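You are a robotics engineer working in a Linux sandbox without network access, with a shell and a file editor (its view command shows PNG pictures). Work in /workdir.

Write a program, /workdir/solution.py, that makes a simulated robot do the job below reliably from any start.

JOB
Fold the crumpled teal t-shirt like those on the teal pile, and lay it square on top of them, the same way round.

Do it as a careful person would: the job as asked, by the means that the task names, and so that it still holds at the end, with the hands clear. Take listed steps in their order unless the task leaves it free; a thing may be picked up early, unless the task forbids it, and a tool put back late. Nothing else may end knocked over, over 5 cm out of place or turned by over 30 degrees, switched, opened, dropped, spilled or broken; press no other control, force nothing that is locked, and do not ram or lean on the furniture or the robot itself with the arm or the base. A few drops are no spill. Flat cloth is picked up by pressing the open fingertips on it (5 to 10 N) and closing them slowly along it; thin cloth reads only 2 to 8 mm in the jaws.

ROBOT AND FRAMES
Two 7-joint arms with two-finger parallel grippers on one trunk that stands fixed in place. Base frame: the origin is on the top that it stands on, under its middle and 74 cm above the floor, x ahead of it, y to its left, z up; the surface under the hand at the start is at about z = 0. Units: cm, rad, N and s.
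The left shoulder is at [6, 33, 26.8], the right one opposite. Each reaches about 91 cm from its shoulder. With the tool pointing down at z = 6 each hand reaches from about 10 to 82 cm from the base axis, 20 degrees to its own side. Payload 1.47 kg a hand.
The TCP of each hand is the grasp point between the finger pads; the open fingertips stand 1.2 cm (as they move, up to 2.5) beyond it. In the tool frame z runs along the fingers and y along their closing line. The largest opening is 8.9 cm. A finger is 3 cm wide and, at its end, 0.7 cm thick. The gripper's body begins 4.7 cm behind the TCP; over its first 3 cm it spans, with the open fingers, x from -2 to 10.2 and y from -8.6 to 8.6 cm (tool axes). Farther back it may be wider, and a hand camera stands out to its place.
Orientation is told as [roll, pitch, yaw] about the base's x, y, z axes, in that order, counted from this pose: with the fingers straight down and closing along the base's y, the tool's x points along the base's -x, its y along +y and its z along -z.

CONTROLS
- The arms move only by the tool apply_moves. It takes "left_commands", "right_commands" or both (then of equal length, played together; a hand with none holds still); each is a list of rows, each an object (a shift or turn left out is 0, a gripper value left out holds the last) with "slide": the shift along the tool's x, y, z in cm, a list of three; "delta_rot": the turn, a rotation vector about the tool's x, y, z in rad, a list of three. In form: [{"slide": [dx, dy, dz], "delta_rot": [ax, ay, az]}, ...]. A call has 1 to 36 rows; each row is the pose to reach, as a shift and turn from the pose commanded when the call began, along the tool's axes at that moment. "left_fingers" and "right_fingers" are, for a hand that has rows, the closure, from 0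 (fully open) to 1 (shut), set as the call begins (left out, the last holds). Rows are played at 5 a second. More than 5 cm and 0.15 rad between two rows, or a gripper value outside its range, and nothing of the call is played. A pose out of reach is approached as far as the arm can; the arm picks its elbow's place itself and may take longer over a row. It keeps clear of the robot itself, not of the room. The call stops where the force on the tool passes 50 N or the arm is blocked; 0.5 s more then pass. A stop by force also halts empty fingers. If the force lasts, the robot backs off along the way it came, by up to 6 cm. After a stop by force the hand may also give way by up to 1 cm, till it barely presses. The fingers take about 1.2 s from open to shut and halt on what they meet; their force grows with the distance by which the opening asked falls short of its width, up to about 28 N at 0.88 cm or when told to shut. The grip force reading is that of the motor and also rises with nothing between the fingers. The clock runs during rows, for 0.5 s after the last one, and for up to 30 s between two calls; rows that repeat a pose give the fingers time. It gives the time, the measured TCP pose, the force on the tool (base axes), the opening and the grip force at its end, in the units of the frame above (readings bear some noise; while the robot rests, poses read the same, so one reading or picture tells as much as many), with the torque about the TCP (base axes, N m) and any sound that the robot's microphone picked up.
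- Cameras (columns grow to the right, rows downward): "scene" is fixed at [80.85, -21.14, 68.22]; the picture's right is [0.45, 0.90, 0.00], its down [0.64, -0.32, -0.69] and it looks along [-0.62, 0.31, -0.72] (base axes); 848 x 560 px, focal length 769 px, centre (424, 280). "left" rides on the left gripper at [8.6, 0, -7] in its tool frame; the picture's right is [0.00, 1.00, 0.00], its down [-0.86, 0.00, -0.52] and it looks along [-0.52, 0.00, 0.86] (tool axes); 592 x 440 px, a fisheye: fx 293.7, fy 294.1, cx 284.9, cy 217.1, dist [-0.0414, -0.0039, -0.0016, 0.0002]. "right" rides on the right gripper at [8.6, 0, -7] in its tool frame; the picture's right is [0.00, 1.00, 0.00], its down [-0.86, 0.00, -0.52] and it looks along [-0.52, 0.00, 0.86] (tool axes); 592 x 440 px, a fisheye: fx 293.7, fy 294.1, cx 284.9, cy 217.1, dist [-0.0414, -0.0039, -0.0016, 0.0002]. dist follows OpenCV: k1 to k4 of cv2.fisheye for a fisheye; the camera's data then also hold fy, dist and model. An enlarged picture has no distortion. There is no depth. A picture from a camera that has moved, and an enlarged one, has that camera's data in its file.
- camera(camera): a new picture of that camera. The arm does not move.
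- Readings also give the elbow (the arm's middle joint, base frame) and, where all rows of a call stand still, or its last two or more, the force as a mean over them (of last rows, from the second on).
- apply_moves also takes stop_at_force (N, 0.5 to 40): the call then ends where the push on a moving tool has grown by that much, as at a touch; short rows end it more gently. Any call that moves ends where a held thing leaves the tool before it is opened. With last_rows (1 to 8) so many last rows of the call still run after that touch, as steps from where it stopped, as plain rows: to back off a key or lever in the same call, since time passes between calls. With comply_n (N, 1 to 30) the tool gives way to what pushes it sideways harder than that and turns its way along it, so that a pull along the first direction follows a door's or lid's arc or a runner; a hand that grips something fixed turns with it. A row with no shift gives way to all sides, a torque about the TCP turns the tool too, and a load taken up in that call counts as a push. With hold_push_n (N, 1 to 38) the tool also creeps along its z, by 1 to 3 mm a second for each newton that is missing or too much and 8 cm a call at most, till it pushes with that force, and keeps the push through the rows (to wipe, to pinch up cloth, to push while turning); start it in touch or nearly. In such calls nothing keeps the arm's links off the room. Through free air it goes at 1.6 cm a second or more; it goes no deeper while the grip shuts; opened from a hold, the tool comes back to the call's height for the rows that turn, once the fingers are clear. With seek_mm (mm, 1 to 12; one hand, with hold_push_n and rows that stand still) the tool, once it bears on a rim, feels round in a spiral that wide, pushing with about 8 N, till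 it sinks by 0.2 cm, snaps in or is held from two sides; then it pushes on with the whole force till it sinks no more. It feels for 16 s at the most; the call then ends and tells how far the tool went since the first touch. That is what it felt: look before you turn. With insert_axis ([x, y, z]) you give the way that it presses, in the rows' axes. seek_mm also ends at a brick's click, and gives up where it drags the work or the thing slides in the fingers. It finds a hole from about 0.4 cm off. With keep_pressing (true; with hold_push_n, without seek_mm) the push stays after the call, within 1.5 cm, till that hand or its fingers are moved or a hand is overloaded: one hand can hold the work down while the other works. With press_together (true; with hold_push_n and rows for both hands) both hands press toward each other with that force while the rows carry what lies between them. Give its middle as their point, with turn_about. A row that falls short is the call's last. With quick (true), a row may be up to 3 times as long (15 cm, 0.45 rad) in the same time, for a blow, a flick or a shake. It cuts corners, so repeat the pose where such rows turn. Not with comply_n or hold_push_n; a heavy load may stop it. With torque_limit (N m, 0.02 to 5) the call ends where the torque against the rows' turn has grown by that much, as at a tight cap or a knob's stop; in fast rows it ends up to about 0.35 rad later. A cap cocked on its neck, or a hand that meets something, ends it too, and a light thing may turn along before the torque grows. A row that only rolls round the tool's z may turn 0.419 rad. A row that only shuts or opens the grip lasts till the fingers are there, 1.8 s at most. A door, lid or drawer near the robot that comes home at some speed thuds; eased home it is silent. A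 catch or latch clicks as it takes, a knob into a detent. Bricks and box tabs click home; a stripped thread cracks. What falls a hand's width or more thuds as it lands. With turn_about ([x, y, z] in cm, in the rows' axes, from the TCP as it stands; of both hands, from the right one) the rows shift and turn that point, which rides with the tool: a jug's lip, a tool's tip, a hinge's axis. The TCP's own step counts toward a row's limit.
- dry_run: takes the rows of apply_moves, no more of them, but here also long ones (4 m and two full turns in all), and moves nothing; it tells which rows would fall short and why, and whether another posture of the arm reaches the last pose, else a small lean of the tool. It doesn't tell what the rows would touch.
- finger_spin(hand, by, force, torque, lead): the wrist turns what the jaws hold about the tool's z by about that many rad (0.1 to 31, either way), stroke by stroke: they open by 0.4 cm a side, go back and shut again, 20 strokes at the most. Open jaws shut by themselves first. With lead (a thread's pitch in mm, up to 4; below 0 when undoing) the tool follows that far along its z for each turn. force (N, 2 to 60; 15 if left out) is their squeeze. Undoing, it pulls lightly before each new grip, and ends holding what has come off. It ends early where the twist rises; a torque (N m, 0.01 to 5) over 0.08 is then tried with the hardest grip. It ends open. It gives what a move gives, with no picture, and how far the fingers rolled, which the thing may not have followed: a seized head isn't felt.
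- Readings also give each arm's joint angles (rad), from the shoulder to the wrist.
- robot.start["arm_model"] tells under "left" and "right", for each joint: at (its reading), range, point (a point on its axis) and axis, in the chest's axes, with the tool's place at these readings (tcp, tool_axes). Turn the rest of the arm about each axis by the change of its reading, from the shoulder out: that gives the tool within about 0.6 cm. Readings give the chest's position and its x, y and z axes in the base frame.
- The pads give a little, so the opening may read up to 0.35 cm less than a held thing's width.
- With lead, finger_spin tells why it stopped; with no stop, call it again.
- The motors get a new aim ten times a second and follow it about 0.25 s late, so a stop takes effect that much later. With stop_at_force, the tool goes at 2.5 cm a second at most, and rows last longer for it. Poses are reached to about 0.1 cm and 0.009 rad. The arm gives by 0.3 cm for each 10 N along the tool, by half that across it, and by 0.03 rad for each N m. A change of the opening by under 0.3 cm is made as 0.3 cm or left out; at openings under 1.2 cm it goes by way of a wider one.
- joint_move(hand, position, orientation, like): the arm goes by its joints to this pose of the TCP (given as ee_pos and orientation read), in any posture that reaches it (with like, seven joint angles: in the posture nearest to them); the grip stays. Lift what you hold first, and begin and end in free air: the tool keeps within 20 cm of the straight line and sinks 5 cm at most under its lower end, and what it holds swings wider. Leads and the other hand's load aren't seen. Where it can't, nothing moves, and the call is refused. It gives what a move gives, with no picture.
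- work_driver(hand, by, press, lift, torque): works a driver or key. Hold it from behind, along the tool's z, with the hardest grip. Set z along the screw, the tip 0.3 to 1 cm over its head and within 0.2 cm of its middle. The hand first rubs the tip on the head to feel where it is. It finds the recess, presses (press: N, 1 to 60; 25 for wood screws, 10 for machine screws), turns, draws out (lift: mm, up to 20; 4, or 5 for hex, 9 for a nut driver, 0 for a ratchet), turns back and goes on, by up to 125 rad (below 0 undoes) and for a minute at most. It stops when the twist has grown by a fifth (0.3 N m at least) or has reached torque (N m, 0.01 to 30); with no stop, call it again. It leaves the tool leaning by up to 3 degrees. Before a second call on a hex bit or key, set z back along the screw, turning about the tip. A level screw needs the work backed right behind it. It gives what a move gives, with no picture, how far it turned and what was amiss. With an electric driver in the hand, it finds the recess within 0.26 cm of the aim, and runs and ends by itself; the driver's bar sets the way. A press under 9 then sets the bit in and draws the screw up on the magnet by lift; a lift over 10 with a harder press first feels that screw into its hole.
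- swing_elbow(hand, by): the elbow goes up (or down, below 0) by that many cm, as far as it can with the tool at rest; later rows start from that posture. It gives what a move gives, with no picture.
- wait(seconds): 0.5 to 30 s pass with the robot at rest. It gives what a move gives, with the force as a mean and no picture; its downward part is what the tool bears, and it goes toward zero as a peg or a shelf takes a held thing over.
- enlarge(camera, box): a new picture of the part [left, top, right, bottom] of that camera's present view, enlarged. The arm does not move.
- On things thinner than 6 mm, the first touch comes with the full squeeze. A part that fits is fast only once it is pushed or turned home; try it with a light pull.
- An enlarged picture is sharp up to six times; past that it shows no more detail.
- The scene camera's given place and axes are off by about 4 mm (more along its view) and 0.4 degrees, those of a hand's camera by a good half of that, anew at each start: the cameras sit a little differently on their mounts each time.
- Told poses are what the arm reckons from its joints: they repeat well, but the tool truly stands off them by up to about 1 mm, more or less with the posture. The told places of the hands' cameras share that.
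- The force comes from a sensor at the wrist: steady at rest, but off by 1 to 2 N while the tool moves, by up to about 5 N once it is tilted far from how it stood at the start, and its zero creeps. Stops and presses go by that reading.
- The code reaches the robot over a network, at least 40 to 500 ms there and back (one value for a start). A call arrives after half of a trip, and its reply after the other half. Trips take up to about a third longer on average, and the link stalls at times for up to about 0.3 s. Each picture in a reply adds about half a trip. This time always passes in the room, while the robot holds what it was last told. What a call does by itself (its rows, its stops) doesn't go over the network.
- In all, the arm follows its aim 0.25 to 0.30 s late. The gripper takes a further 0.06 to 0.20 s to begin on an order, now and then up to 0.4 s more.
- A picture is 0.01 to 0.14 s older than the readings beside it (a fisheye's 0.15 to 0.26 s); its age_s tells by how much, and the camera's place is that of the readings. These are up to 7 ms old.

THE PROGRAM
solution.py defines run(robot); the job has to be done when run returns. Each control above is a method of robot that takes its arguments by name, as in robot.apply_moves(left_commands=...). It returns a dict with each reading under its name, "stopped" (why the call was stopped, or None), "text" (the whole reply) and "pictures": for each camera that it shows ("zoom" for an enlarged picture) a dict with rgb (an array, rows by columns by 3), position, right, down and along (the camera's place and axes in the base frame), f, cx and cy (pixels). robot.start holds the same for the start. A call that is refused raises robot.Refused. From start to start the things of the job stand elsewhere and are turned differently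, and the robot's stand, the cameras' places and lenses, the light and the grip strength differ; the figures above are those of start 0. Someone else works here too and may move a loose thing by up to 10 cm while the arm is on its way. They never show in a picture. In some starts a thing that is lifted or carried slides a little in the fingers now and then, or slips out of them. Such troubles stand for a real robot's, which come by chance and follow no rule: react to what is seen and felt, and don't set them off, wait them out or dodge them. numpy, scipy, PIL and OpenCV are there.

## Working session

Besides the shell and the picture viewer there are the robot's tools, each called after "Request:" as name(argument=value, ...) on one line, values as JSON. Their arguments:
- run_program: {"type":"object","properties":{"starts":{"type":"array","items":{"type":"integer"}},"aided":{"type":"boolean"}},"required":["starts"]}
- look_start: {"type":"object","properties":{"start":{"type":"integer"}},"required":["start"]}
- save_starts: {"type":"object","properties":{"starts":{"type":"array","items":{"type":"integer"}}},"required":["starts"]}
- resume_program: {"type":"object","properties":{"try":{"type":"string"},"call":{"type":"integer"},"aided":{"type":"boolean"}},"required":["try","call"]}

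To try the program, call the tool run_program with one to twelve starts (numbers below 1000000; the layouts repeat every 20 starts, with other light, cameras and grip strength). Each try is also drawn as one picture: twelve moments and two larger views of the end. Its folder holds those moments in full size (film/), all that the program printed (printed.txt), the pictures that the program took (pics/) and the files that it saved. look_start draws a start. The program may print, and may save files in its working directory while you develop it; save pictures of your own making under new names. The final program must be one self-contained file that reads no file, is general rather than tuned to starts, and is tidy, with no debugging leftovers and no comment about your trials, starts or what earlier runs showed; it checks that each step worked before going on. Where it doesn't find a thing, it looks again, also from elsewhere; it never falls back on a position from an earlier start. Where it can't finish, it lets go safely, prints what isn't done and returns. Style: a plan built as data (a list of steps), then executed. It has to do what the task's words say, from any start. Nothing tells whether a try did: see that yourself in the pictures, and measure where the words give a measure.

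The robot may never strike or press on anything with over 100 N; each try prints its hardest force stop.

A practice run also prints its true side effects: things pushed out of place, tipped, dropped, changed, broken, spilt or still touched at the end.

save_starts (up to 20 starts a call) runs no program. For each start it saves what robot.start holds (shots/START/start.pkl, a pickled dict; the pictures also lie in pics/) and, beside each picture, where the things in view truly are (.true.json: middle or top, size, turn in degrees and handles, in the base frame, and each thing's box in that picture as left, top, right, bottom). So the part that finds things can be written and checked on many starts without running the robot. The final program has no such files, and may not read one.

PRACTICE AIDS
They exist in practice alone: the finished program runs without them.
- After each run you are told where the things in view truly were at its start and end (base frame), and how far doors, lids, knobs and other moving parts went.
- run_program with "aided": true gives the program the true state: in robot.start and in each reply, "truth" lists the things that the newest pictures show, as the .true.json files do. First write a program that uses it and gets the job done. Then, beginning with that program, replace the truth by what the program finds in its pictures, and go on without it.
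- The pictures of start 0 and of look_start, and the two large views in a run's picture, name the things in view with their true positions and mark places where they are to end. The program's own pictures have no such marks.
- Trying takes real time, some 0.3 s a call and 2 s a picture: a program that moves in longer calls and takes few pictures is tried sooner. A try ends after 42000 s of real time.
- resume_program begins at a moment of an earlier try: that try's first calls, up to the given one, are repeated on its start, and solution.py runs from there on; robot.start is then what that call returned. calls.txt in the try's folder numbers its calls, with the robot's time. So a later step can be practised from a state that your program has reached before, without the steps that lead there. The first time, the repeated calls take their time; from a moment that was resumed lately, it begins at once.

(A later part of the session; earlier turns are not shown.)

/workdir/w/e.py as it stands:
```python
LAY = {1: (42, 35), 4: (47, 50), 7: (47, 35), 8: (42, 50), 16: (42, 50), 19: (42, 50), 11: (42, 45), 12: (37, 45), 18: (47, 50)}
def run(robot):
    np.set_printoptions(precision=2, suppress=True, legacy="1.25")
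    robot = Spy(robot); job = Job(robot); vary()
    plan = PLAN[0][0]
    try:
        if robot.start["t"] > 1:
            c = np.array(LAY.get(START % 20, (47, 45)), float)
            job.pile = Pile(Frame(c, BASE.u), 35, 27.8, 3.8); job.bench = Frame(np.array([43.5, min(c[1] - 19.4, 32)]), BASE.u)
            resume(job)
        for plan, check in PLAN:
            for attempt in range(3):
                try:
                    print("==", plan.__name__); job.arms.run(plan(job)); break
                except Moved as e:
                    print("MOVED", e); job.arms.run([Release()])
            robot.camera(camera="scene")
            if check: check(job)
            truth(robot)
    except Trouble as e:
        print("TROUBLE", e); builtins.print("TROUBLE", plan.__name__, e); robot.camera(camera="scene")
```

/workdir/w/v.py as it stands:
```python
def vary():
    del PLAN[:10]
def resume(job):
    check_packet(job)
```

View /workdir/w/o.jpg

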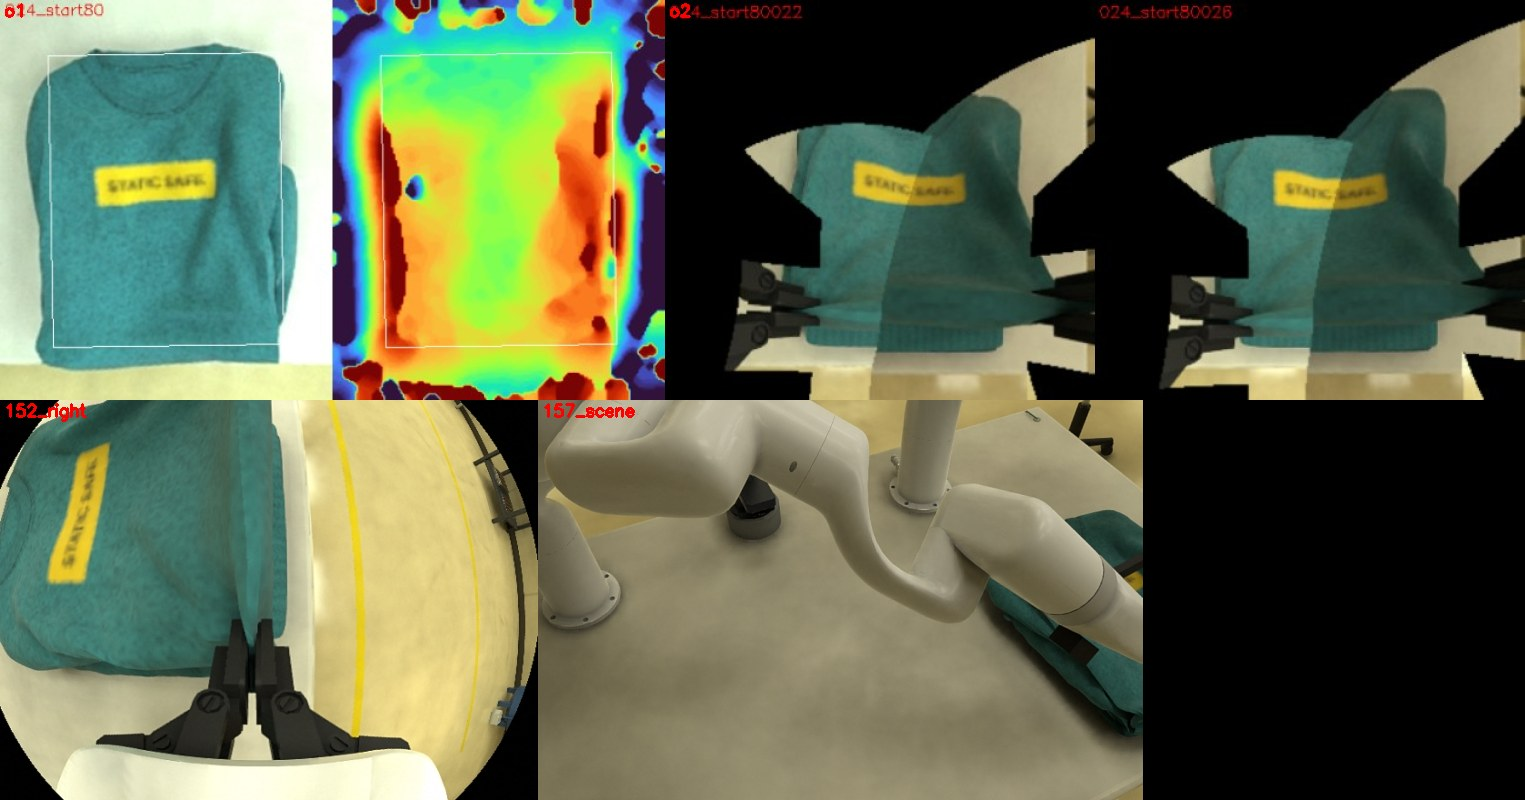

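```bash
cd /workdir && wc -l src/*.py w/v.py w/e.py && cat src/a_head.py src/b_poses.py src/c_arms.py
```

```text
   22 src/a_head.py
  143 src/b_poses.py
  197 src/c_arms.py
  141 src/d_see.py
   25 src/dev0.py
   97 src/e_read.py
  339 src/f_job.py
    4 w/v.py
   21 w/e.py
  989 total
"""Fold the crumpled teal t-shirt and lay it square on the teal pile.

The shirt is hung up by a cuff and the hem corner below it, and laid face down beside the pile.
Both sides are folded in and the hem is folded up. The packet is then lifted by its fold, which
turns it face up as it is laid on the pile. Lengths are in cm, in the base frame.
"""
from dataclasses import dataclass

import cv2
import numpy as np
from scipy.ndimage import map_coordinates
from scipy.spatial.transform import Rotation


class Trouble(Exception):
    """A step did not work."""


class Moved(Trouble):
    """The shirt is no longer where it was seen."""


# ------------------------------------------------------------------ poses
HANDS = ("left", "right")
SIDE = {"left": 1, "right": -1}
SHOULDER = {hand: np.array([6.0, 33.0 * side, 26.8]) for hand, side in SIDE.items()}
EASY_POSTURE = {"left": [0.5, -0.4, -0.1, 2.1, 0.2, 1.3, -1.2], "right": [0.2, -0.4, -0.2, 2.1, 0.0, 1.5, -1.5]}
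DOWN = np.diag([-1.0, 1.0, -1.0])              # the tool's axes at zero roll, pitch and yaw
UP = np.array([0.0, 0.0, 1.0])
CAMERA = np.array([8.6, 0.0, -7.0])            # in the tool frame
WIDEST = 8.9
TIPS = 2.5                                     # shut fingertips beyond the TCP
WRIST = 24.7                                   # behind the TCP
ARM = 62.5                                     # from shoulder to wrist, nearly straight
HAND_BALLS = np.array([[0, 0, 0, 3], [0, 3, -8, 4.5], [0, -3, -8, 4.5], [*CAMERA, 2.3], [0, 0, -17, 5.5]])


def unit(v):
    return np.asarray(v, float) / np.linalg.norm(v)


def left_of(v):
    return np.array([-v[1], v[0]])


def heading(v):
    return np.arctan2(v[1], v[0])


def xyz(xy, z):
    return np.array([xy[0], xy[1], z], float)


def turn(rotvec):
    return Rotation.from_rotvec(rotvec).as_matrix()


def upright(yaw):
    return turn(UP * yaw) @ DOWN


def closing_along(hand, line):
    """Upright axes whose fingers close along a level line, in the range that the wrist likes."""
    yaw = (heading(line) - np.pi / 2) * SIDE[hand] % np.pi
    return upright(yaw * SIDE[hand])


def lean(axes, toward, angle):
    """Tip the fingers toward a level direction."""
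    return turn(np.cross(unit(xyz(toward, 0)), UP) * angle) @ axes


def strain(hand, tcp, axes):
    """How far from the shoulder the wrist has to be for this pose."""
    way = tcp - WRIST * axes[:, 2] - SHOULDER[hand]
    along = way @ axes[:, 2]
    return np.hypot(along, np.linalg.norm(way - along * axes[:, 2]) - 7.6)


def tips_at(hand, point, axes, toward=None):
    """The pose with the shut fingertips at a point, leaning as far as the arm's reach demands."""
    toward = point - SHOULDER[hand] if toward is None else toward
    for angle in np.arange(0, 1.01, 0.02):
        leaning = lean(axes, toward, angle)
        tcp = point - TIPS * leaning[:, 2]
        if strain(hand, tcp, leaning) <= ARM:
            break
    while tcp[2] < 22 and np.linalg.norm((tcp - WRIST * leaning[:, 2] - SHOULDER[hand])[:2]) < 25 and leaning[2, 2] < -0.8:
        leaning = lean(leaning, SHOULDER[hand] - point, 0.02)
        tcp = point - TIPS * leaning[:, 2]
    return tcp, leaning


def reaches(hand, point, axes):
    return strain(hand, *tips_at(hand, point, axes)) <= ARM


def arc(hand, start, end, axes, tilt, z, rise=0.8, spin=0.0):
    """Poses that swing the fingertips over a fold line; z holds the first and last height."""
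    radius, way = np.linalg.norm(end - start) / 2, []
    for part in np.linspace(0, 1, 9)[1:]:
        place = start + (end - start) * (1 - np.cos(np.pi * part)) / 2
        height = np.interp(part, [0, 0.5], z) + rise * radius * np.sin(np.pi * part)
        way.append(tips_at(hand, xyz(place, height), lean(turn(UP * spin * min(1, 2 * part)) @ axes, start - end, tilt * part ** 0.5)))
    return way


def tips_beyond(opening):
    return np.interp(opening, [2.7, 4.0, 5.3, 7.1, WIDEST], [TIPS, 2.4, 2.25, 1.85, 1.2])


def pinch_pose(hand, xy, axes, opening, floor):
    """The pose with the open fingertips astride a place and the lowest of them at a height."""
    sideways = left_of(axes[:2, 1])
    sideways = sideways * np.sign(sideways @ (xy - SHOULDER[hand][:2]))
    _, axes = tips_at(hand, xyz(xy, floor + 0.5), axes, sideways)
    drop = abs(axes[2, 1]) * (opening / 2 + 0.5) + abs(axes[2, 0]) * 1.2
    return xyz(xy, floor + drop) - tips_beyond(opening) * axes[:, 2], axes


def rows_through(starts, ways, step):
    """Cut each hand's way into equally many rows that are short enough to be played."""
    rows = {hand: [starts[hand]] for hand in ways}
    for goals in zip(*ways.values()):
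        legs = {}
        for hand, (tcp, axes) in zip(ways, goals):
            here, now = rows[hand][-1]
            legs[hand] = here, now, tcp - here, Rotation.from_matrix(axes @ now.T).as_rotvec()
        count = max(max(np.linalg.norm(shift) / step, np.linalg.norm(spin) / 0.13) for _, _, shift, spin in legs.values())
        for part in np.linspace(0, 1, int(count) + 2)[1:]:
            for hand, (here, now, shift, spin) in legs.items():
                rows[hand].append((here + shift * part, turn(spin * part) @ now))
    return {hand: way[1:] for hand, way in rows.items()}


def hand_gap(one, other):
    """The free space between two hands in these poses."""
    a, b = (tcp + HAND_BALLS[:, :3] @ axes.T for tcp, axes in (one, other))
    return (np.linalg.norm(a[:, None] - b, axis=2) - HAND_BALLS[:, 3] - HAND_BALLS[:, 3:]).min()


@dataclass
class Frame:
    """Level axes on the table: u across the shirt, v along it toward its collar."""
    origin: np.ndarray
    u: np.ndarray

    @property
    def v(self):
        return left_of(self.u)

    def place(self, a, b):
        return self.origin + a * self.u + b * self.v

    def local(self, xy):
        return (xy - self.origin) @ np.column_stack([self.u, self.v])

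    def axes(self, hand):
        """Upright, closing along u, with the camera on the side of the other hand."""
        return upright(heading(self.u) + SIDE[hand] * np.pi / 2)


BASE = Frame(np.zeros(2), np.array([1.0, 0.0]))


# ------------------------------------------------------------------ arms
class Arms:
    """The robot's controls in terms of base-frame poses, with a watch on what the hands hold."""

    def __init__(self, robot):
        self.robot = robot
        self.state = robot.start
        self.holding = set()

    def pose(self, hand):
        angles = self.state[hand + "_orientation"]
        return np.array(self.state[hand + "_ee_pos"], float), Rotation.from_euler("xyz", angles).as_matrix() @ DOWN

    def tips(self, hand):
        tcp, axes = self.pose(hand)
        return tcp + TIPS * axes[:, 2]

    def has_cloth(self, hand):
        return self.state[hand + "_gripper_width"] > 0.05

    def play(self, rows, opening=None, **call):
        """One call of apply_moves; rows maps hands to lists of poses."""
        poses = [rows.get(hand) or [self.pose(hand)] * max(map(len, rows.values())) for hand in HANDS]
        gap_now = hand_gap(*map(self.pose, HANDS))
        if min(map(hand_gap, *poses)) < min(0.5, gap_now - 0.1):
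            raise Trouble("the hands would meet")
        for hand, way in rows.items():
            tcp, axes = self.pose(hand)
            call[hand + "_commands"] = [{"slide": (axes.T @ (p - tcp)).tolist(),
                                         "delta_rot": Rotation.from_matrix(axes.T @ r).as_rotvec().tolist()} for p, r in way]
            if opening is not None:
                call[hand + "_fingers"] = 1 - opening / WIDEST
        self.state = self.robot.apply_moves(**call)
        lost = {hand for hand in self.holding if not self.has_cloth(hand)}
        self.holding -= lost
        if lost:
            raise Trouble("the cloth slipped out of the " + " and ".join(sorted(lost)) + " hand")
        if self.state["stopped"]:
            raise Trouble("a move was stopped: " + str(self.state["stopped"]))

    def move(self, ways, opening=None, step=4.5, rest=0):
        """Take the hands through their lists of poses; a row that falls short is passed over."""
        misses = 0
        while True:
            rows = rows_through({hand: self.pose(hand) for hand in ways}, ways, step)
            rows = {hand: way + way[-1:] * rest for hand, way in rows.items()}
            count = len(next(iter(rows.values())))
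            self.play({hand: way[:36] for hand, way in rows.items()}, opening)
            done = min(count, 36)
            if "out of reach" in self.state["text"]:
                misses += 1
                off = np.max([[np.linalg.norm(p - self.pose(hand)[0]) for p, _ in way[:36]] for hand, way in rows.items()], 0)
                done = len(off) - np.argmin(off[::-1])
                if off.min() > 3 or misses > 5:
                    raise Trouble("a pose is out of reach")
            if done >= count - rest:
                return
            ways = {hand: way[done:count - rest] for hand, way in rows.items()}
            opening, step = None, step + 0.1

    def grip(self, hands, opening, rows):
        self.play({hand: [self.pose(hand)] * rows for hand in hands}, opening)

    def unwind(self, hand):
        """Take an empty hand by its joints to an easy posture."""
        tcp, axes = self.pose(hand)
        way = tcp[:2] - SHOULDER[hand][:2]
        place = SHOULDER[hand][:2] + unit(way) * np.clip(np.linalg.norm(way), 35, 55)
        if tcp[2] < 24:
            self.move({hand: [(xyz(tcp, 25), axes)]})
        self.state = self.robot.joint_move(hand=hand, position=[*place, 32.0], like=EASY_POSTURE[hand],
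                                           orientation=[0, 0, SIDE[hand] * np.pi / 2])

    def awkward(self, hand):
        joints = self.state[hand + "_joint angles"]
        return abs(joints[2]) > 1.2 or abs(joints[4]) > 1.6 or not 0 < joints[5] < 2.6

    def picture(self, hand):
        return self.robot.camera(camera=hand)["pictures"][hand]

    def close_up(self, hand, point, half):
        """An enlarged picture of what lies within `half` of a point."""
        whole = self.picture(hand)
        u, v = project(whole, point)
        size = half * whole["f"] / np.linalg.norm(point - whole["position"])
        box = np.clip([u - size, v - size, u + size, v + size], 0, whole["rgb"].shape[1::-1] * 2)
        return self.robot.enlarge(camera=hand, box=box.astype(int).tolist())["pictures"]["zoom"]

    def hover(self, spots, frame, height=38):
        """Hold the open hands' cameras over places on the table, as near as they reach."""
        ways = {}
        for hand, spot in spots.items():
            if self.awkward(hand):
                self.unwind(hand)
            axes = lean(frame.axes(hand), -SIDE[hand] * frame.v, 0.35)
            tcp = xyz(spot - (axes @ CAMERA)[:2], height)
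            while strain(hand, tcp, axes) > ARM - 1:
                tcp = tcp - xyz(unit((tcp - SHOULDER[hand])[:2]), 0)
            ways[hand] = [(tcp, axes)]
        self.move(ways, WIDEST, rest=1)

    def look(self, spots, frame):
        self.hover(spots, frame)
        return [self.picture(hand) for hand in spots]

    def run(self, steps):
        for step in steps:
            step.do(self)


@dataclass
class Move:
    """Take the hands through lists of poses."""
    ways: dict
    opening: float = None
    step: float = 4.5
    rest: int = 0

    def do(self, arms):
        arms.move(self.ways, self.opening, self.step, self.rest)


@dataclass
class Pinch:
    """Come down on the cloth and shut the fingers, again if they catch too little or too much."""
    spots: dict                                # hand: (place, tool axes)
    opening: float
    floor: float = 0.05                        # the height of the lowest fingertip
    deeper: float = 0.15
    thinnest: float = 0.0
    thickest: float = 2.0
    inward: tuple = (0, 0)                     # the way to more cloth
    sweep: dict = None                         # the hands' shift as they shut, so that one finger stands still
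    shirt: object = None                       # as it was seen; it must still lie there

    def do(self, arms):
        floor, further = dict.fromkeys(self.spots, self.floor), 0
        for attempt in range(4):
            opening = self.opening + 2 * further
            poses = {hand: pinch_pose(hand, xy + np.multiply(self.inward, further), axes, opening, floor[hand])
                     for hand, (xy, axes) in self.spots.items() if hand not in arms.holding}
            if attempt:
                arms.grip(poses, 4, 1)
            arms.move({hand: [(tcp + 5 * UP, axes)] for hand, (tcp, axes) in poses.items()}, opening, rest=1)
            if self.shirt and not all(self.shirt.still_in(arms.picture(hand)) for hand in poses):
                raise Moved("the shirt has been moved")
            arms.play({hand: [(tcp + rise * UP, axes) for rise in (2.5, 0)] for hand, (tcp, axes) in poses.items()}, stop_at_force=20)
            rise = max(0, tips_beyond(4.4) - tips_beyond(opening))
            arms.play({hand: [(tcp + xyz(self.sweep[hand] * part if self.sweep else (0, 0), rise), axes) for part in (0.6, 1, 1, 1, 1)]
                       for hand, (tcp, axes) in poses.items()}, 0)
            weak = [hand for hand in poses if arms.has_cloth(hand) and arms.state[hand + "_grip_force"] < 15]
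            if weak:
                arms.grip(weak, 0, 3)
            for hand in poses:
                width = arms.state[hand + "_gripper_width"]
                if not arms.has_cloth(hand):
                    floor[hand] -= self.deeper
                elif self.thinnest < width < self.thickest or attempt == 3:
                    arms.holding.add(hand)
                elif width >= self.thickest:
                    floor[hand] += 0.7 * self.deeper
            if arms.holding >= set(self.spots):
                return
            further = min(further + (1 if self.thinnest else 0.25), 2)
        raise Trouble("the fingers did not catch the cloth")


@dataclass
class Tauten:
    """Draw the hands apart till the pull of the cloth between them has grown by so much."""
    pull: float
    shares: tuple = (1, 1)                     # cm a step, for the left and the right hand
    most: int = 8

    def do(self, arms):
        line = unit(xyz(arms.pose("left")[0] - arms.pose("right")[0], 0))
        pulls = []
        for _ in range(self.most):
            pulls.append(np.subtract(arms.state["right_ft_force"], arms.state["left_ft_force"]) @ line / 2)
            if pulls[-1] - min(pulls) > self.pull:
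                return
            arms.move({hand: [(arms.pose(hand)[0] + SIDE[hand] * share * line, arms.pose(hand)[1])]
                       for hand, share in zip(HANDS, self.shares)})


@dataclass
class Release:
    """Open the fingers a little, draw them out of the cloth and rise."""
    hands: tuple = HANDS

    def do(self, arms):
        arms.holding -= set(self.hands)
        arms.grip(self.hands, 3.1, 2)
        poses = {hand: arms.pose(hand) for hand in self.hands}
        arms.move({hand: [(tcp - 4 * axes[:, 2] + rise * UP, axes) for rise in (0.5, 8)] for hand, (tcp, axes) in poses.items()})
```

```bash
cd /workdir && cat src/d_see.py src/e_read.py
```

```text
# ------------------------------------------------------------------ pictures
CELL = 0.2                                     # cm per cell of a top view


def project(pic, points):
    """Pixel places of base-frame points; those out of view land far outside."""
    d = np.asarray(points, float) - pic["position"]
    x, y, z = d @ pic["right"], d @ pic["down"], d @ pic["along"]
    if pic.get("model") == "fisheye":
        r = np.hypot(x, y) + 1e-9
        angle = np.arctan2(r, z)
        scale, hidden = angle * np.polyval([*pic["dist"][::-1], 1], angle ** 2) / r, angle > 0.95
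    else:
        scale, hidden = 1 / np.maximum(z, 1), z < 1
    u = pic["cx"] + pic["f"] * x * scale
    v = pic["cy"] + pic.get("fy", pic["f"]) * y * scale
    return np.where(hidden, -1e4, u).astype("f4"), np.where(hidden, -1e4, v).astype("f4")


def free_of_hand(pic):
    """The part of a hand camera's picture that its own open gripper leaves free."""
    v, u = np.indices(pic["rgb"].shape[:2])
    across, down = abs(u - pic["cx"]) / pic["f"], (v - pic["cy"]) / pic["f"]
    finger = (across > 0.28) & (down > 0.1 + np.maximum(across - 0.55, 0) * 1.7)
    return ~finger & (down < 0.52)


def cells(low, high, size):
    return np.dstack(np.meshgrid(np.arange(low[0], high[0], size), np.arange(low[1], high[1], size), indexing="ij"))


def at_height(xy, z):
    return np.concatenate([xy, np.full_like(xy[..., :1], z)], -1)


def colours(rgb):
    """Where a picture is teal, where it has the print's yellow, and its brightness."""
    r, g, b = np.moveaxis(np.log(cv2.GaussianBlur(rgb.astype("f4"), (0, 0), 0.7) + 6), 2, 0)
    return (g - r > 0.38) & (b - r > 0.22), np.minimum(r, g) - b > 0.7, g


class TopView:
    """Pictures laid on a level plane, each place taken from the camera most nearly above it."""
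    LOW, HIGH = np.array([-20.0, -85.0]), np.array([115.0, 90.0])

    def __init__(self, pics, z):
        self.xy = cells(self.LOW, self.HIGH, CELL)
        slant = np.full(self.xy.shape[:2], np.inf)
        self.rgb = np.zeros(slant.shape + (3,), "u1")
        for pic in pics:
            u, v = project(pic, at_height(self.xy, z))
            off = np.linalg.norm(self.xy - pic["position"][:2], axis=2) / (pic["position"][2] - z)
            better = (cv2.remap(free_of_hand(pic).astype("u1"), u, v, cv2.INTER_NEAREST) > 0) & (off < slant)
            slant[better] = off[better]
            self.rgb[better] = cv2.remap(pic["rgb"], u, v, cv2.INTER_CUBIC, borderMode=cv2.BORDER_REPLICATE)[better]
        self.seen = np.isfinite(slant)
        self.teal, self.yellow, _ = colours(self.rgb)

    def blobs(self, pile=None):
        """The teal things in view, largest first, leaving out the pile if it is given."""
        teal = self.teal & ~pile.covers(self.xy, 2.5) if pile else self.teal
        near_teal = cv2.morphologyEx(teal.astype("u1"), cv2.MORPH_CLOSE, disc(4)) > 0
        cloth = teal | (near_teal & cv2.dilate(self.yellow.astype("u1"), disc(0.8)).astype(bool))
        cloth = cv2.morphologyEx(cloth.astype("u1"), cv2.MORPH_OPEN, disc(0.2))
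        cloth = cv2.morphologyEx(cloth, cv2.MORPH_CLOSE, disc(0.6))
        contours, _ = cv2.findContours(cloth, cv2.RETR_EXTERNAL, cv2.CHAIN_APPROX_NONE)
        found = [Blob(self, contour) for contour in contours if cv2.contourArea(contour) * CELL ** 2 > 120]
        return sorted(found, key=lambda blob: -blob.area)

    def label(self, near, forward):
        """The frame of the oblong print near a place, with u across it."""
        yellow = self.yellow & (np.linalg.norm(self.xy - near, axis=2) < 15)
        points = self.xy[cv2.morphologyEx(yellow.astype("u1"), cv2.MORPH_CLOSE, disc(1)) > 0]
        if len(points) * CELL ** 2 < 20:
            raise Trouble("the print does not show")
        across = np.linalg.eigh(np.cov(points.T))[1][:, 0]
        return Frame(points.mean(0), across * np.sign(across @ forward))


def disc(radius):
    return cv2.getStructuringElement(cv2.MORPH_ELLIPSE, (2 * round(radius / CELL) + 1,) * 2)


class Blob:
    """One teal thing in a top view."""

    def __init__(self, view, contour):
        self.contour = contour
        self.mask = cv2.drawContours(np.zeros(view.seen.shape, "u1"), [contour], 0, 1, cv2.FILLED)
        self.outline = view.LOW + contour[:, 0, ::-1] * CELL
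        self.points = view.xy[self.mask > 0]
        self.core = view.xy[cv2.erode(self.mask, disc(1.8)) > 0]
        self.print = view.xy[(self.mask > 0) & view.yellow]
        self.middle = self.points.mean(0)
        self.area = len(self.points) * CELL ** 2
        self.print_area = len(self.print) * CELL ** 2
        self.whole = view.seen[cv2.dilate(self.mask, disc(0.6)) > 0].all()
        self.box = cv2.boxPoints(cv2.minAreaRect(self.outline.astype("f4"))).astype(float)
        self.fill = self.area / np.prod(np.linalg.norm(self.box[1:3] - self.box[:2], axis=1))

    def still_in(self, pic):
        """Whether a new picture shows no bare table where this lay."""
        teal, yellow, bright = colours(pic["rgb"])
        if not teal.any():
            return False
        bare = ~teal & ~yellow & (bright > np.median(bright[teal]))
        bare = cv2.erode(bare.astype("u1"), np.ones((5, 5))) & free_of_hand(pic)
        u, v = project(pic, at_height(self.core, 0.5))
        close = np.linalg.norm(self.core - pic["position"][:2], axis=1) < 22
        return CELL ** 2 * (close & (map_coordinates(bare, [v, u], order=0) > 0)).sum() < 15

    def notches(self):
        """The outline's bays, deepest first, as (depth, shore from rim to rim, index of the bottom)."""
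        hull = np.sort(cv2.convexHull(self.contour, returnPoints=False)[:, 0])
        bays = []
        for i, j in zip(hull, np.roll(hull, -1)):
            shore = np.roll(self.outline, -i, 0)[:(j - i) % len(self.outline) + 1]
            if np.linalg.norm(shore[-1] - shore[0]) > 1:
                depth = abs((shore - shore[0]) @ left_of(unit(shore[-1] - shore[0])))
                bays.append((depth.max(), shore, depth.argmax()))
        return sorted(bays, key=lambda bay: -bay[0])


def relief(pics, middle, half, blur):
    """Heights around a place from the parallax between pictures: (places, heights)."""
    size, levels = 0.125, np.arange(-1, 13, 0.2)
    xy = cells(middle - half, middle + half, size)

    def smooth(image, cm):
        return cv2.GaussianBlur(image, (0, 0), cm / size)

    greys = [cv2.GaussianBlur(np.log(pic["rgb"].astype("f4").sum(2) + 20), (0, 0), 1) for pic in pics]
    match = []
    for z in levels:
        laid = [cv2.remap(grey, *project(pic, at_height(xy, z)), cv2.INTER_LINEAR) for pic, grey in zip(pics, greys)]
        laid = [image - smooth(image, 0.5) for image in laid]
        laid = [image / np.sqrt(smooth(image ** 2, 0.5) + 1e-5) for image in laid]
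        match.append(smooth(sum(a * b for i, a in enumerate(laid) for b in laid[:i]), blur))
    return xy, cv2.medianBlur(levels[np.argmax(match, 0)].astype("f4"), 5)


# ------------------------------------------------------------------ shapes
@dataclass
class Pile:
    frame: Frame                               # at its middle; u runs from the collar to the fold
    length: float
    width: float
    top: float
    label: Frame = None                        # the print on top

    @classmethod
    def of(cls, blob, top):
        short, long = sorted(np.diff(blob.box[:3], axis=0), key=np.linalg.norm)
        middle = blob.box.mean(0)
        u = unit(long) * np.sign((blob.middle - middle) @ long)        # the collar's end is the emptier one
        return cls(Frame(middle, u), np.linalg.norm(long), np.linalg.norm(short), top)

    def covers(self, xy, margin):
        return (abs(self.frame.local(xy)) < np.array([self.length, self.width]) / 2 + margin).all(-1)


class Heap:
    """The crumpled shirt: its axis from the collar's end, the hem corner, and roughly the cuff."""

    def __init__(self, blob):
        depth, shore, bottom = blob.notches()[0]
        if depth < 2.5 or not blob.print_area:
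            raise Trouble("no hem corner shows on the heap")
        axis = np.linalg.eigh(np.cov(blob.points.T))[1][:, 1]
        self.axis = axis * np.sign((blob.middle - blob.print.mean(0)) @ axis)
        if shore[0] @ self.axis > shore[-1] @ self.axis:
            shore, bottom = shore[::-1], len(shore) - 1 - bottom
        across = left_of(self.axis)
        self.inward = across * np.sign((blob.middle - shore[bottom]) @ across)
        tongue = shore[bottom:]
        tip = tongue[np.argmax(tongue @ (-self.axis - 0.7 * self.inward))]
        self.hem = tip + 0.7 * self.axis
        self.cuff = self.hem - 0.9 * self.axis + 10.6 * self.inward


def sleeve_crest(pics, near):
    """The steep edge of the sleeve that lies on the heap: (place, uphill direction, height)."""
    xy, heights = relief(pics, near, 6, 0.35)
    size = xy[1, 0, 0] - xy[0, 0, 0]
    slope = np.dstack(np.gradient(cv2.GaussianBlur(heights, (0, 0), 0.5 / size)))
    uphill = unit(slope[np.linalg.norm(xy - near, axis=2) < 2.5].mean(0))
    steps = np.arange(-3, 4, 0.1)
    band = near + steps[:, None, None] * uphill + np.linspace(-1.5, 1.5, 7)[:, None] * left_of(uphill)
    profile = np.median(map_coordinates(heights, np.moveaxis((band - xy[0, 0]) / size, 2, 0), order=1), 1)
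    rise = profile[10:] - profile[:-10]
    foot = np.argmax(rise[:-10])
    if rise[foot] < 1:
        raise Trouble("no sleeve shows on the heap")
    return near + steps[foot + 5] * uphill, uphill, profile[foot:foot + 20].max()


class Flat:
    """The edges of the spread or folded shirt, in a frame that runs along its far side."""

    def __init__(self, blob, bench):
        self.blob = blob
        self.set_frame(bench)
        along = np.arange(self.end + 4, self.top - 7)
        if len(along) < 8:
            raise Trouble("the shirt is bunched up")
        slope, offset = np.polyfit(along, [self.sides(b)[1] for b in along], 1)
        self.set_frame(Frame(bench.place(offset + slope * self.top, self.top), unit(bench.u - slope * bench.v)))
        self.length = self.top - self.end

    def set_frame(self, frame):
        self.frame, self.points = frame, frame.local(self.blob.points)
        self.end, self.top = np.percentile(self.points[:, 1], 1), self.points[:, 1].max()

    def sides(self, b):
        across = self.points[abs(self.points[:, 1] - b) < 0.5, 0]
        return across.min(), across.max()

    def ends(self, a):
        along = self.points[abs(self.points[:, 0] - a) < 0.5, 1]
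        return along.min(), along.max()

    def sticking_out(self, side):
        """A place to pinch what sticks out beyond the near side in the collar's half, or None."""
        out = self.points[(self.points[:, 0] < side - 1.2) & (self.points[:, 1] > self.top - 33)]
        if len(out) * CELL ** 2 < 3:
            return None
        tip = out[:, 0].min()
        return np.array([tip + 0.8, np.median(out[out[:, 0] < tip + 2.5, 1])])

    def collar(self):
        """Where across the frame the dip of the neck lies, or None."""
        for depth, shore, _ in self.blob.notches():
            rims = self.frame.local(shore[[0, -1]])
            if depth > 1 and rims[:, 1].min() > self.top - 4 and 10 < np.ptp(rims[:, 0]) < 20:
                return rims[:, 0].mean()
        return None
```

```bash
cd /workdir && cat src/f_job.py
```

```text
# ------------------------------------------------------------------ the job
SEARCH = [((45, 34), (45, -14)), ((65, 35), (60, -10)), ((30, 55), (30, -45)), ((55, 60), (55, -45))]
P = dict(depth=0.7, out=8.0, far_cuff=16.3, far_hem=16.0, tau=0.3, lean=dict(left=0.15, right=0.35), slack=0.0, tau2=0.0, h2=40, off=dict(left=-0.7, right=-1.4), flip=3.5, corner=True, tuck=0.7, stretch=0.7, first=False, drag=1.05, spread=3.0, sweep=1.5, sleeve_b=15, narrow=0.0, over=4.0, stop=3.5)


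class Job:
    """What is known of the pile and the shirt."""

    def __init__(self, robot):
        self.arms = Arms(robot)
        self.pile = self.bench = self.blob = self.flat = None

    def see_pile(self, pile):
        """Measure the pile from two places above it."""
        for _ in range(3):
            frame = Frame(pile.frame.origin, pile.frame.u * np.sign(pile.frame.u[0]))
            pics = [self.arms.look({"left": frame.place(a, 4)}, frame)[0] for a in (-5, 5)]
            top = np.median(relief(pics, frame.origin, 7, 1.5)[1])
            view = TopView(pics, top - 0.5)
            blobs = [blob for blob in view.blobs() if blob.print_area > 20]
            if blobs:
                blob = min(blobs, key=lambda blob: np.linalg.norm(blob.middle - frame.origin))
                pile = Pile.of(blob, top)
                pile.label = view.label(pile.frame.origin, pile.frame.u)
                if blob.whole:
                    return pile
        raise Trouble("the pile could not be measured")

    def see_shirt(self, middle, half, z=0.6):
        """Look down on both ends of the shirt; look further afield if it isn't wholly in view."""
        frame, pics = self.bench, []
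        for attempt in range(len(SEARCH) + 2):
            pics += self.arms.look({hand: middle + SIDE[hand] * (half + 5 * (attempt % 3)) * frame.v for hand in HANDS}, frame)
            blobs = TopView(pics, z).blobs(self.pile)
            if blobs and blobs[0].whole:
                self.blob = blobs[0]
                save_pics("look%03d" % self.arms.robot.n, pics)
                return self.blob
            middle = blobs[0].middle if blobs else np.mean(SEARCH[attempt % len(SEARCH)], 0)
        raise Trouble("the shirt was not found")

    def see_flat(self, length, z=0.6):
        middle = (self.flat.frame.place(-15, -length / 2) if self.flat else self.bench.place(-2, -length / 2))
        self.flat = Flat(self.see_shirt(middle, max(length / 2 - 10, 10), z), self.bench)
        return self.flat


def survey(job):
    """Find the pile and the heap, and choose the place beside the pile where the folding is done."""
    pics = []
    for hand in HANDS:
        job.arms.unwind(hand)
    for spots in SEARCH:
        pics += job.arms.look(dict(zip(HANDS, np.array(spots, float))), BASE)
        blobs = sorted(TopView(pics, 2).blobs(), key=lambda blob: -blob.print_area * blob.fill)
        if len(blobs) > 1 and blobs[0].print_area > 40:
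            break
    else:
        raise Trouble("the pile and the shirt were not both found")
    pile = job.pile = job.see_pile(Pile.of(blobs[0], 2))
    job.blob = max(blobs[1:], key=lambda blob: blob.area)
    robot = pile.frame.local(BASE.origin)
    job.bench = Frame(pile.frame.place(min(robot[0] + 43.5, pile.length / 2 - 12),
                                       min(robot[1] + 32, -pile.width / 2 - 5.5)), pile.frame.u)
    print("pile", pile, "bench", job.bench)
    return []


def take_cuff(job):
    arms, bench = job.arms, job.bench
    heap = Heap(job.see_shirt(job.blob.middle, 12))
    pics = []
    for a, b in ((5, 0), (0, 2), (-5, 0)):
        spots = {"left": heap.cuff + a * bench.u + b * bench.v}
        arms.hover(spots if pics else {**spots, "right": heap.hem - 30 * bench.v}, bench, 26)
        pics.append(arms.close_up("left", xyz(heap.cuff, 5), 9))
    if not job.blob.still_in(arms.picture("left")):
        raise Moved("the shirt has been moved")
    crest, uphill, height = sleeve_crest(pics, heap.cuff)
    print("cuff", heap.cuff, crest, height, "hem", heap.hem)
    job.heap = heap
    axes = closing_along("left", unit(uphill + 1.7 * heap.inward))
    return [Pinch({"left": (crest + 0.3 * uphill, axes)}, 4.0, height - P["depth"], deeper=0.5, thickest=0.38, shirt=job.blob),
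            Move({"left": [tips_at("left", xyz(crest, height + 6), axes),
                           tips_at("left", xyz(crest - 16 * bench.u + 4 * bench.v, 17.5), axes)]})]


def take_hem(job):
    heap = job.heap
    return [Pinch({"right": (heap.hem, closing_along("right", heap.inward))}, 4.4, 0.3)]


def hang(job):
    arms, bench = job.arms, job.bench
    ends = {"left": bench.place(-6, -9), "right": bench.place(-6, -60)}
    halfway = {"left": xyz(ends["left"], 32), "right": xyz(arms.tips("right")[:2] - 12 * bench.v, 13)}
    return [Move({hand: [tips_at(hand, halfway[hand], arms.pose(hand)[1]),
                         tips_at(hand, xyz(ends[hand], 51.5), bench.axes(hand))] for hand in HANDS}, rest=1),
            Tauten(0.55)]


def span_of(arms):
    return np.linalg.norm(arms.tips("left") - arms.tips("right"))


def check_hang(job):
    print("span", span_of(job.arms))
    if not 48 < span_of(job.arms) < 62:
        raise Trouble("the shirt does not hang by one side")


def descent(bench, ends, heights, skew, nearest=-np.inf):
    """Ways that roll the hanging shirt out on the table till the hands are at their ends.

    With a skew, the collar's end comes down first and hangs in under its hand.
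    """
    way = np.array([np.cos(skew), -np.sin(skew)])
    lag = (ends["right"] - ends["left"]) @ way
    nearest = max(nearest, bench.local(BASE.origin)[0] + 16)
    ways = {}
    for hand in HANDS:
        ways[hand] = []
        for height in heights:
            height += lag * min(1, height / 25) * (hand == "right")
            a, b = ends[hand] - P["drag"] * height * way
            axes = lean(bench.axes(hand), -SIDE[hand] * bench.v, np.clip((height - 35) / 45, 0, 0.7))
            ways[hand].append(tips_at(hand, xyz(bench.place(max(a, nearest), b), height), axes))
    return ways


def lay_out(job):
    """Lay the shirt down away from the robot, and fold the side that the hands hold back over it."""
    bench, span, out = job.bench, span_of(job.arms) - 1, P["out"]
    ends = {"left": np.array([32.3, -10.8]), "right": np.array([32.3 - out, -10.8 - np.sqrt(span ** 2 - out ** 2)])}
    creases = {"left": P["far_cuff"], "right": P["far_hem"]}
    down, over = descent(bench, ends, (60, 50, 38, 25, 12, 2.5), P["tau"]), {}
    for hand, (a, b) in ends.items():
        over[hand] = arc(hand, bench.place(a, b), bench.place(2 * creases[hand] - a, b), bench.axes(hand), 0.35, (2, 2))
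    return [Move({hand: down[hand][:1] for hand in HANDS}, rest=3),
            Move({hand: down[hand][1:] for hand in HANDS}),
            Move(over, step=3),
            Release()]


def take_far_side(job):
    """Pinch both ends of the folded side and hang the shirt by it, so that curls fall out."""
    flat, bench = job.flat, job.bench
    frame = flat.frame
    hem, shoulder = flat.ends(-2)
    places = {"left": frame.place(-1.2, shoulder - 2), "right": frame.place(-1.2, hem + 3)}
    spots = {hand: (place, lean(frame.axes(hand), -frame.u, 0.15)) for hand, place in places.items()}
    job.shoulder = shoulder - 2 - flat.top
    span = np.linalg.norm(places["left"] - places["right"]) - 1.5
    ends = {"left": np.array([13, job.shoulder]), "right": np.array([13, job.shoulder - span])}
    return [Pinch(spots, 4.4, 0.0, thinnest=0.3, inward=-frame.u, shirt=flat.blob), Move(descent(bench, ends, (10, 33, P["h2"]), P["tau2"], -21), rest=4),
            Tauten(0.55, (0.5, 0.5))]


def lay_again(job):
    bench, span = job.bench, span_of(job.arms) - 0.5
    ends = {"left": np.array([13, job.shoulder]), "right": np.array([13, job.shoulder - span])}
    down = descent(bench, ends, (38, 32, 22, 12), P["tau2"], -21)
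    for hand in HANDS:
        down[hand].append(tips_at(hand, xyz(bench.place(*ends[hand]), 1.5), lean(bench.axes(hand), -bench.u, 0.5)))
    return [Move(down), Release()]


def check_folded_side(job):
    job.flat = None
    tell(job.see_flat(66))


def check_laid(job):
    job.flat = None
    flat = job.see_flat(66)
    tell(flat)
    if flat.collar() is None or not 58 < flat.length < 74 or flat.blob.print_area > 10:
        raise Trouble("the shirt does not lie spread out face down")


def tell(flat):
    print("flat", flat.frame, "len %.1f" % flat.length, "collar", flat.collar(), "sides", [np.round(flat.sides(b), 1).tolist() for b in np.arange(-6, flat.end, -9)])


def fold_near_side(job):
    """Pinch the near shoulder and hem corner, and fold that side over so that the collar is in the middle."""
    flat = job.flat
    frame = flat.frame
    collar = flat.collar()
    job.width = np.clip(-2 * collar, job.pile.width - 0.8, job.pile.width + 0.7)
    corner = flat.sides(flat.end + 4)[0]
    places = {"left": (collar - 21, flat.ends(collar - 21)[1] - 2.5), "right": (corner + 1.2, flat.ends(corner + 2)[0] + 2.5)}
    print("near", places, "width", job.width)
    spots, over = {}, {}
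    for hand, (a, b) in places.items():
        spots[hand] = frame.place(a, b), lean(frame.axes(hand), frame.u, 0.1)
        b += SIDE[hand] * P["stretch"]
        over[hand] = arc(hand, frame.place(a, b), frame.place(-2 * (job.width + P["off"][hand]) - a, b), frame.axes(hand), 0.4, (0.8, 1.5), 0.7)
    return [Pinch(spots, 4.4, 0.1, shirt=flat.blob), Move(over, step=2.5), Release()]


def fold_sleeve(job):
    """Turn in what the near sleeve sticks out beyond the side."""
    flat = job.flat
    frame = flat.frame
    side = -job.width
    cuff = flat.sticking_out(side)
    print("cuff", cuff, "side", side)
    if cuff is None:
        return []
    start, end = frame.place(*cuff), frame.place(flat.collar() + P["flip"], flat.top - 17)
    return [Pinch({"left": (start, lean(frame.axes("left"), frame.u, 0.1))}, 4.0, 0.1, shirt=flat.blob),
            Move({"left": arc("left", start, end, frame.axes("left"), 0.4, (1, 2.5), 0.6)}, step=3), Release(("left",))]


def check_strip(job):
    flat = job.see_flat(66)
    tell(flat)


def fold_up_hem(job):
    flat = job.flat
    frame = flat.frame
    sides = dict(zip(HANDS, flat.sides(flat.end + 3)))
    spots, over, sweep = {}, {}, {}
    for hand, side in sides.items():
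        inward = SIDE[hand] * frame.u
        hem = flat.ends(side + 2 * SIDE[hand])[0]
        if P["corner"]:
            a, b, inward = side + 1.3 * SIDE[hand], hem + 1.3, unit(inward + frame.v)
            axes, spin = closing_along(hand, inward), SIDE[hand] * np.pi / 4
        else:
            a, b = side + 0.8 * SIDE[hand], hem + 1.5
            axes, spin = frame.axes(hand), 0
        sweep[hand] = inward * (0.0 if P["corner"] else 1.0)
        start = frame.place(a, b)
        spots[hand] = start, lean(axes, inward, 0.1)
        end = 2 * (flat.top - job.pile.length + 0.5 - P["over"]) - b
        middle, half = np.mean(flat.sides(end)), abs(sides["left"] - sides["right"]) / 2 - 1.5 - P["tuck"]
        over[hand] = arc(hand, start + sweep[hand], frame.place(middle - SIDE[hand] * half, end), axes, 0.55 if hand == "left" else 0, (0.3, 3.5), 0.75, spin)
    approach = {"left": [tips_at("left", xyz(spots["left"][0] + 35 * frame.v, 22), frame.axes("left"))],
                "right": [tips_at("right", xyz(spots["right"][0], 22), frame.axes("right"))]}
    return [Move(approach, 4.4), Pinch(spots, 4.4, 0.0, sweep=sweep, shirt=flat.blob), Move(over, step=4), Release()]


def check_packet(job):
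    flat = job.see_flat(35, 2)
    tell(flat)


def astride(hand, forward):
    """Tool axes for holding a fold that lies square to a level direction, with the wrists apart."""
    inward = -SIDE[hand] * left_of(forward)
    return lean(upright(heading(forward) + SIDE[hand] * np.pi / 2), inward, P["lean"][hand])


def holding_fold(half, stations):
    """Both hands' ways through (place between the hands, height, level direction faced)."""
    return {hand: [tips_at(hand, xyz(centre + SIDE[hand] * half * left_of(forward), height), astride(hand, forward))
                   for centre, height, forward in stations] for hand in HANDS}


def lift_packet(job):
    """Lift the packet by its fold and turn it to hang over the pile's collar."""
    flat, arms = job.flat, job.arms
    frame = flat.frame
    arms.hover({"right": frame.place(0, flat.end - 10)}, frame)
    pile = job.pile = job.see_pile(job.pile)
    near, far = flat.sides(flat.end + 3)
    across = {"left": near + 2, "right": far - 2}
    places = {hand: frame.place(a, flat.ends(a)[0] + 1.5) for hand, a in across.items()}
    middle, line = sum(places.values()) / 2, places["right"] - places["left"]
    u, v = pile.frame.u, left_of(unit(line))
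    job.half = np.linalg.norm(line) / 2 - P["slack"]
    job.skew = (frame.place(flat.collar(), flat.top) - middle) @ left_of(v) / flat.length
    print("skew", job.skew, "half", job.half)
    above = pile.frame.place(-pile.length / 2 - 1, 0)
    stations = [(middle + 2 * v, 10, v), (middle + 14 * v, 28, v), (middle + 20 * v, 40, unit(3 * v + u)),
                ((middle + above) / 2 + 2 * u, 42, unit(v + 3 * u)), (above, 41, u)]
    return [Move({"left": [tips_at("left", xyz(places["left"] + 15 * v, 24), upright(heading(v) + 0.8))],
                  "right": [tips_at("right", xyz(places["right"], 24), astride("right", frame.v))]}, 5.5),
            Pinch({hand: (places[hand], lean(astride(hand, frame.v), frame.v, 0.25)) for hand in HANDS}, 5.5, 0.1, shirt=flat.blob),
            Move(holding_fold(job.half, stations))]


def over_pile(job, path):
    """The hands' ways through (distance short of the pile's fold, height above its top)."""
    pile = job.pile
    fold = pile.frame.place(pile.length / 2, 0)
    frame = Frame(fold, unit(pile.frame.u + job.skew * pile.frame.v))
    stations = []
    for short, height in path:
        while not reaches("right", xyz(frame.place(-short, -job.half), pile.top + height), astride("right", frame.u)):
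            short += 0.25
        stations.append((frame.place(-short, 0), pile.top + height, frame.u))
    return holding_fold(job.half, stations)


def lower_packet(job):
    """Lay the collar's end on the pile, face up."""
    for _ in range(4):
        back = [(17, 21), (29, 31)] if job.arms.tips("left")[2] < 25 else []
        job.arms.run([Move(over_pile(job, back + [(36, 38)]), rest=6),
                      Move(over_pile(job, [(34, 33.8), (26.5, 28.8), (15, 19.8), (7, 12.6)]), step=3, rest=2)])
        off = collar_offset(job)
        if abs(off) < 0.8:
            break
        job.skew += off / 33
    return []


def collar_offset(job):
    """How far the packet's collar lies to the left of the pile's, to judge by their prints."""
    pile = job.pile
    pics = [job.arms.picture(hand) for hand in HANDS]
    save_pics("lay%03d" % job.arms.robot.n, pics)
    truth(job.arms.robot)
    label = TopView(pics, pile.top + 2.4).label(pile.label.origin, pile.label.u)
    print("label", label, pile.label)
    off = pile.label.local(label.origin)[1] - 10 * (label.u @ pile.label.v)
    print("off", off)
    return off


def lay_down_packet(job):
    return [Move(over_pile(job, [(P["stop"] + 0.7, 7), (P["stop"], 4.3)]), step=3), Release()]


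def check_pile(job):
    arms = job.arms
    arms.move({"right": [(xyz(job.bench.place(2, -28), 32), job.bench.axes("right"))]})
    pile = job.see_pile(job.pile)
    print("end", pile)


PLAN = [(survey, None), (take_cuff, None), (take_hem, None), (hang, check_hang), (lay_out, check_folded_side),
        (take_far_side, None), (lay_again, check_laid), (fold_near_side, check_strip), (fold_sleeve, check_strip), (fold_up_hem, check_packet), (lift_packet, None), (lower_packet, None), (lay_down_packet, check_pile)]
```

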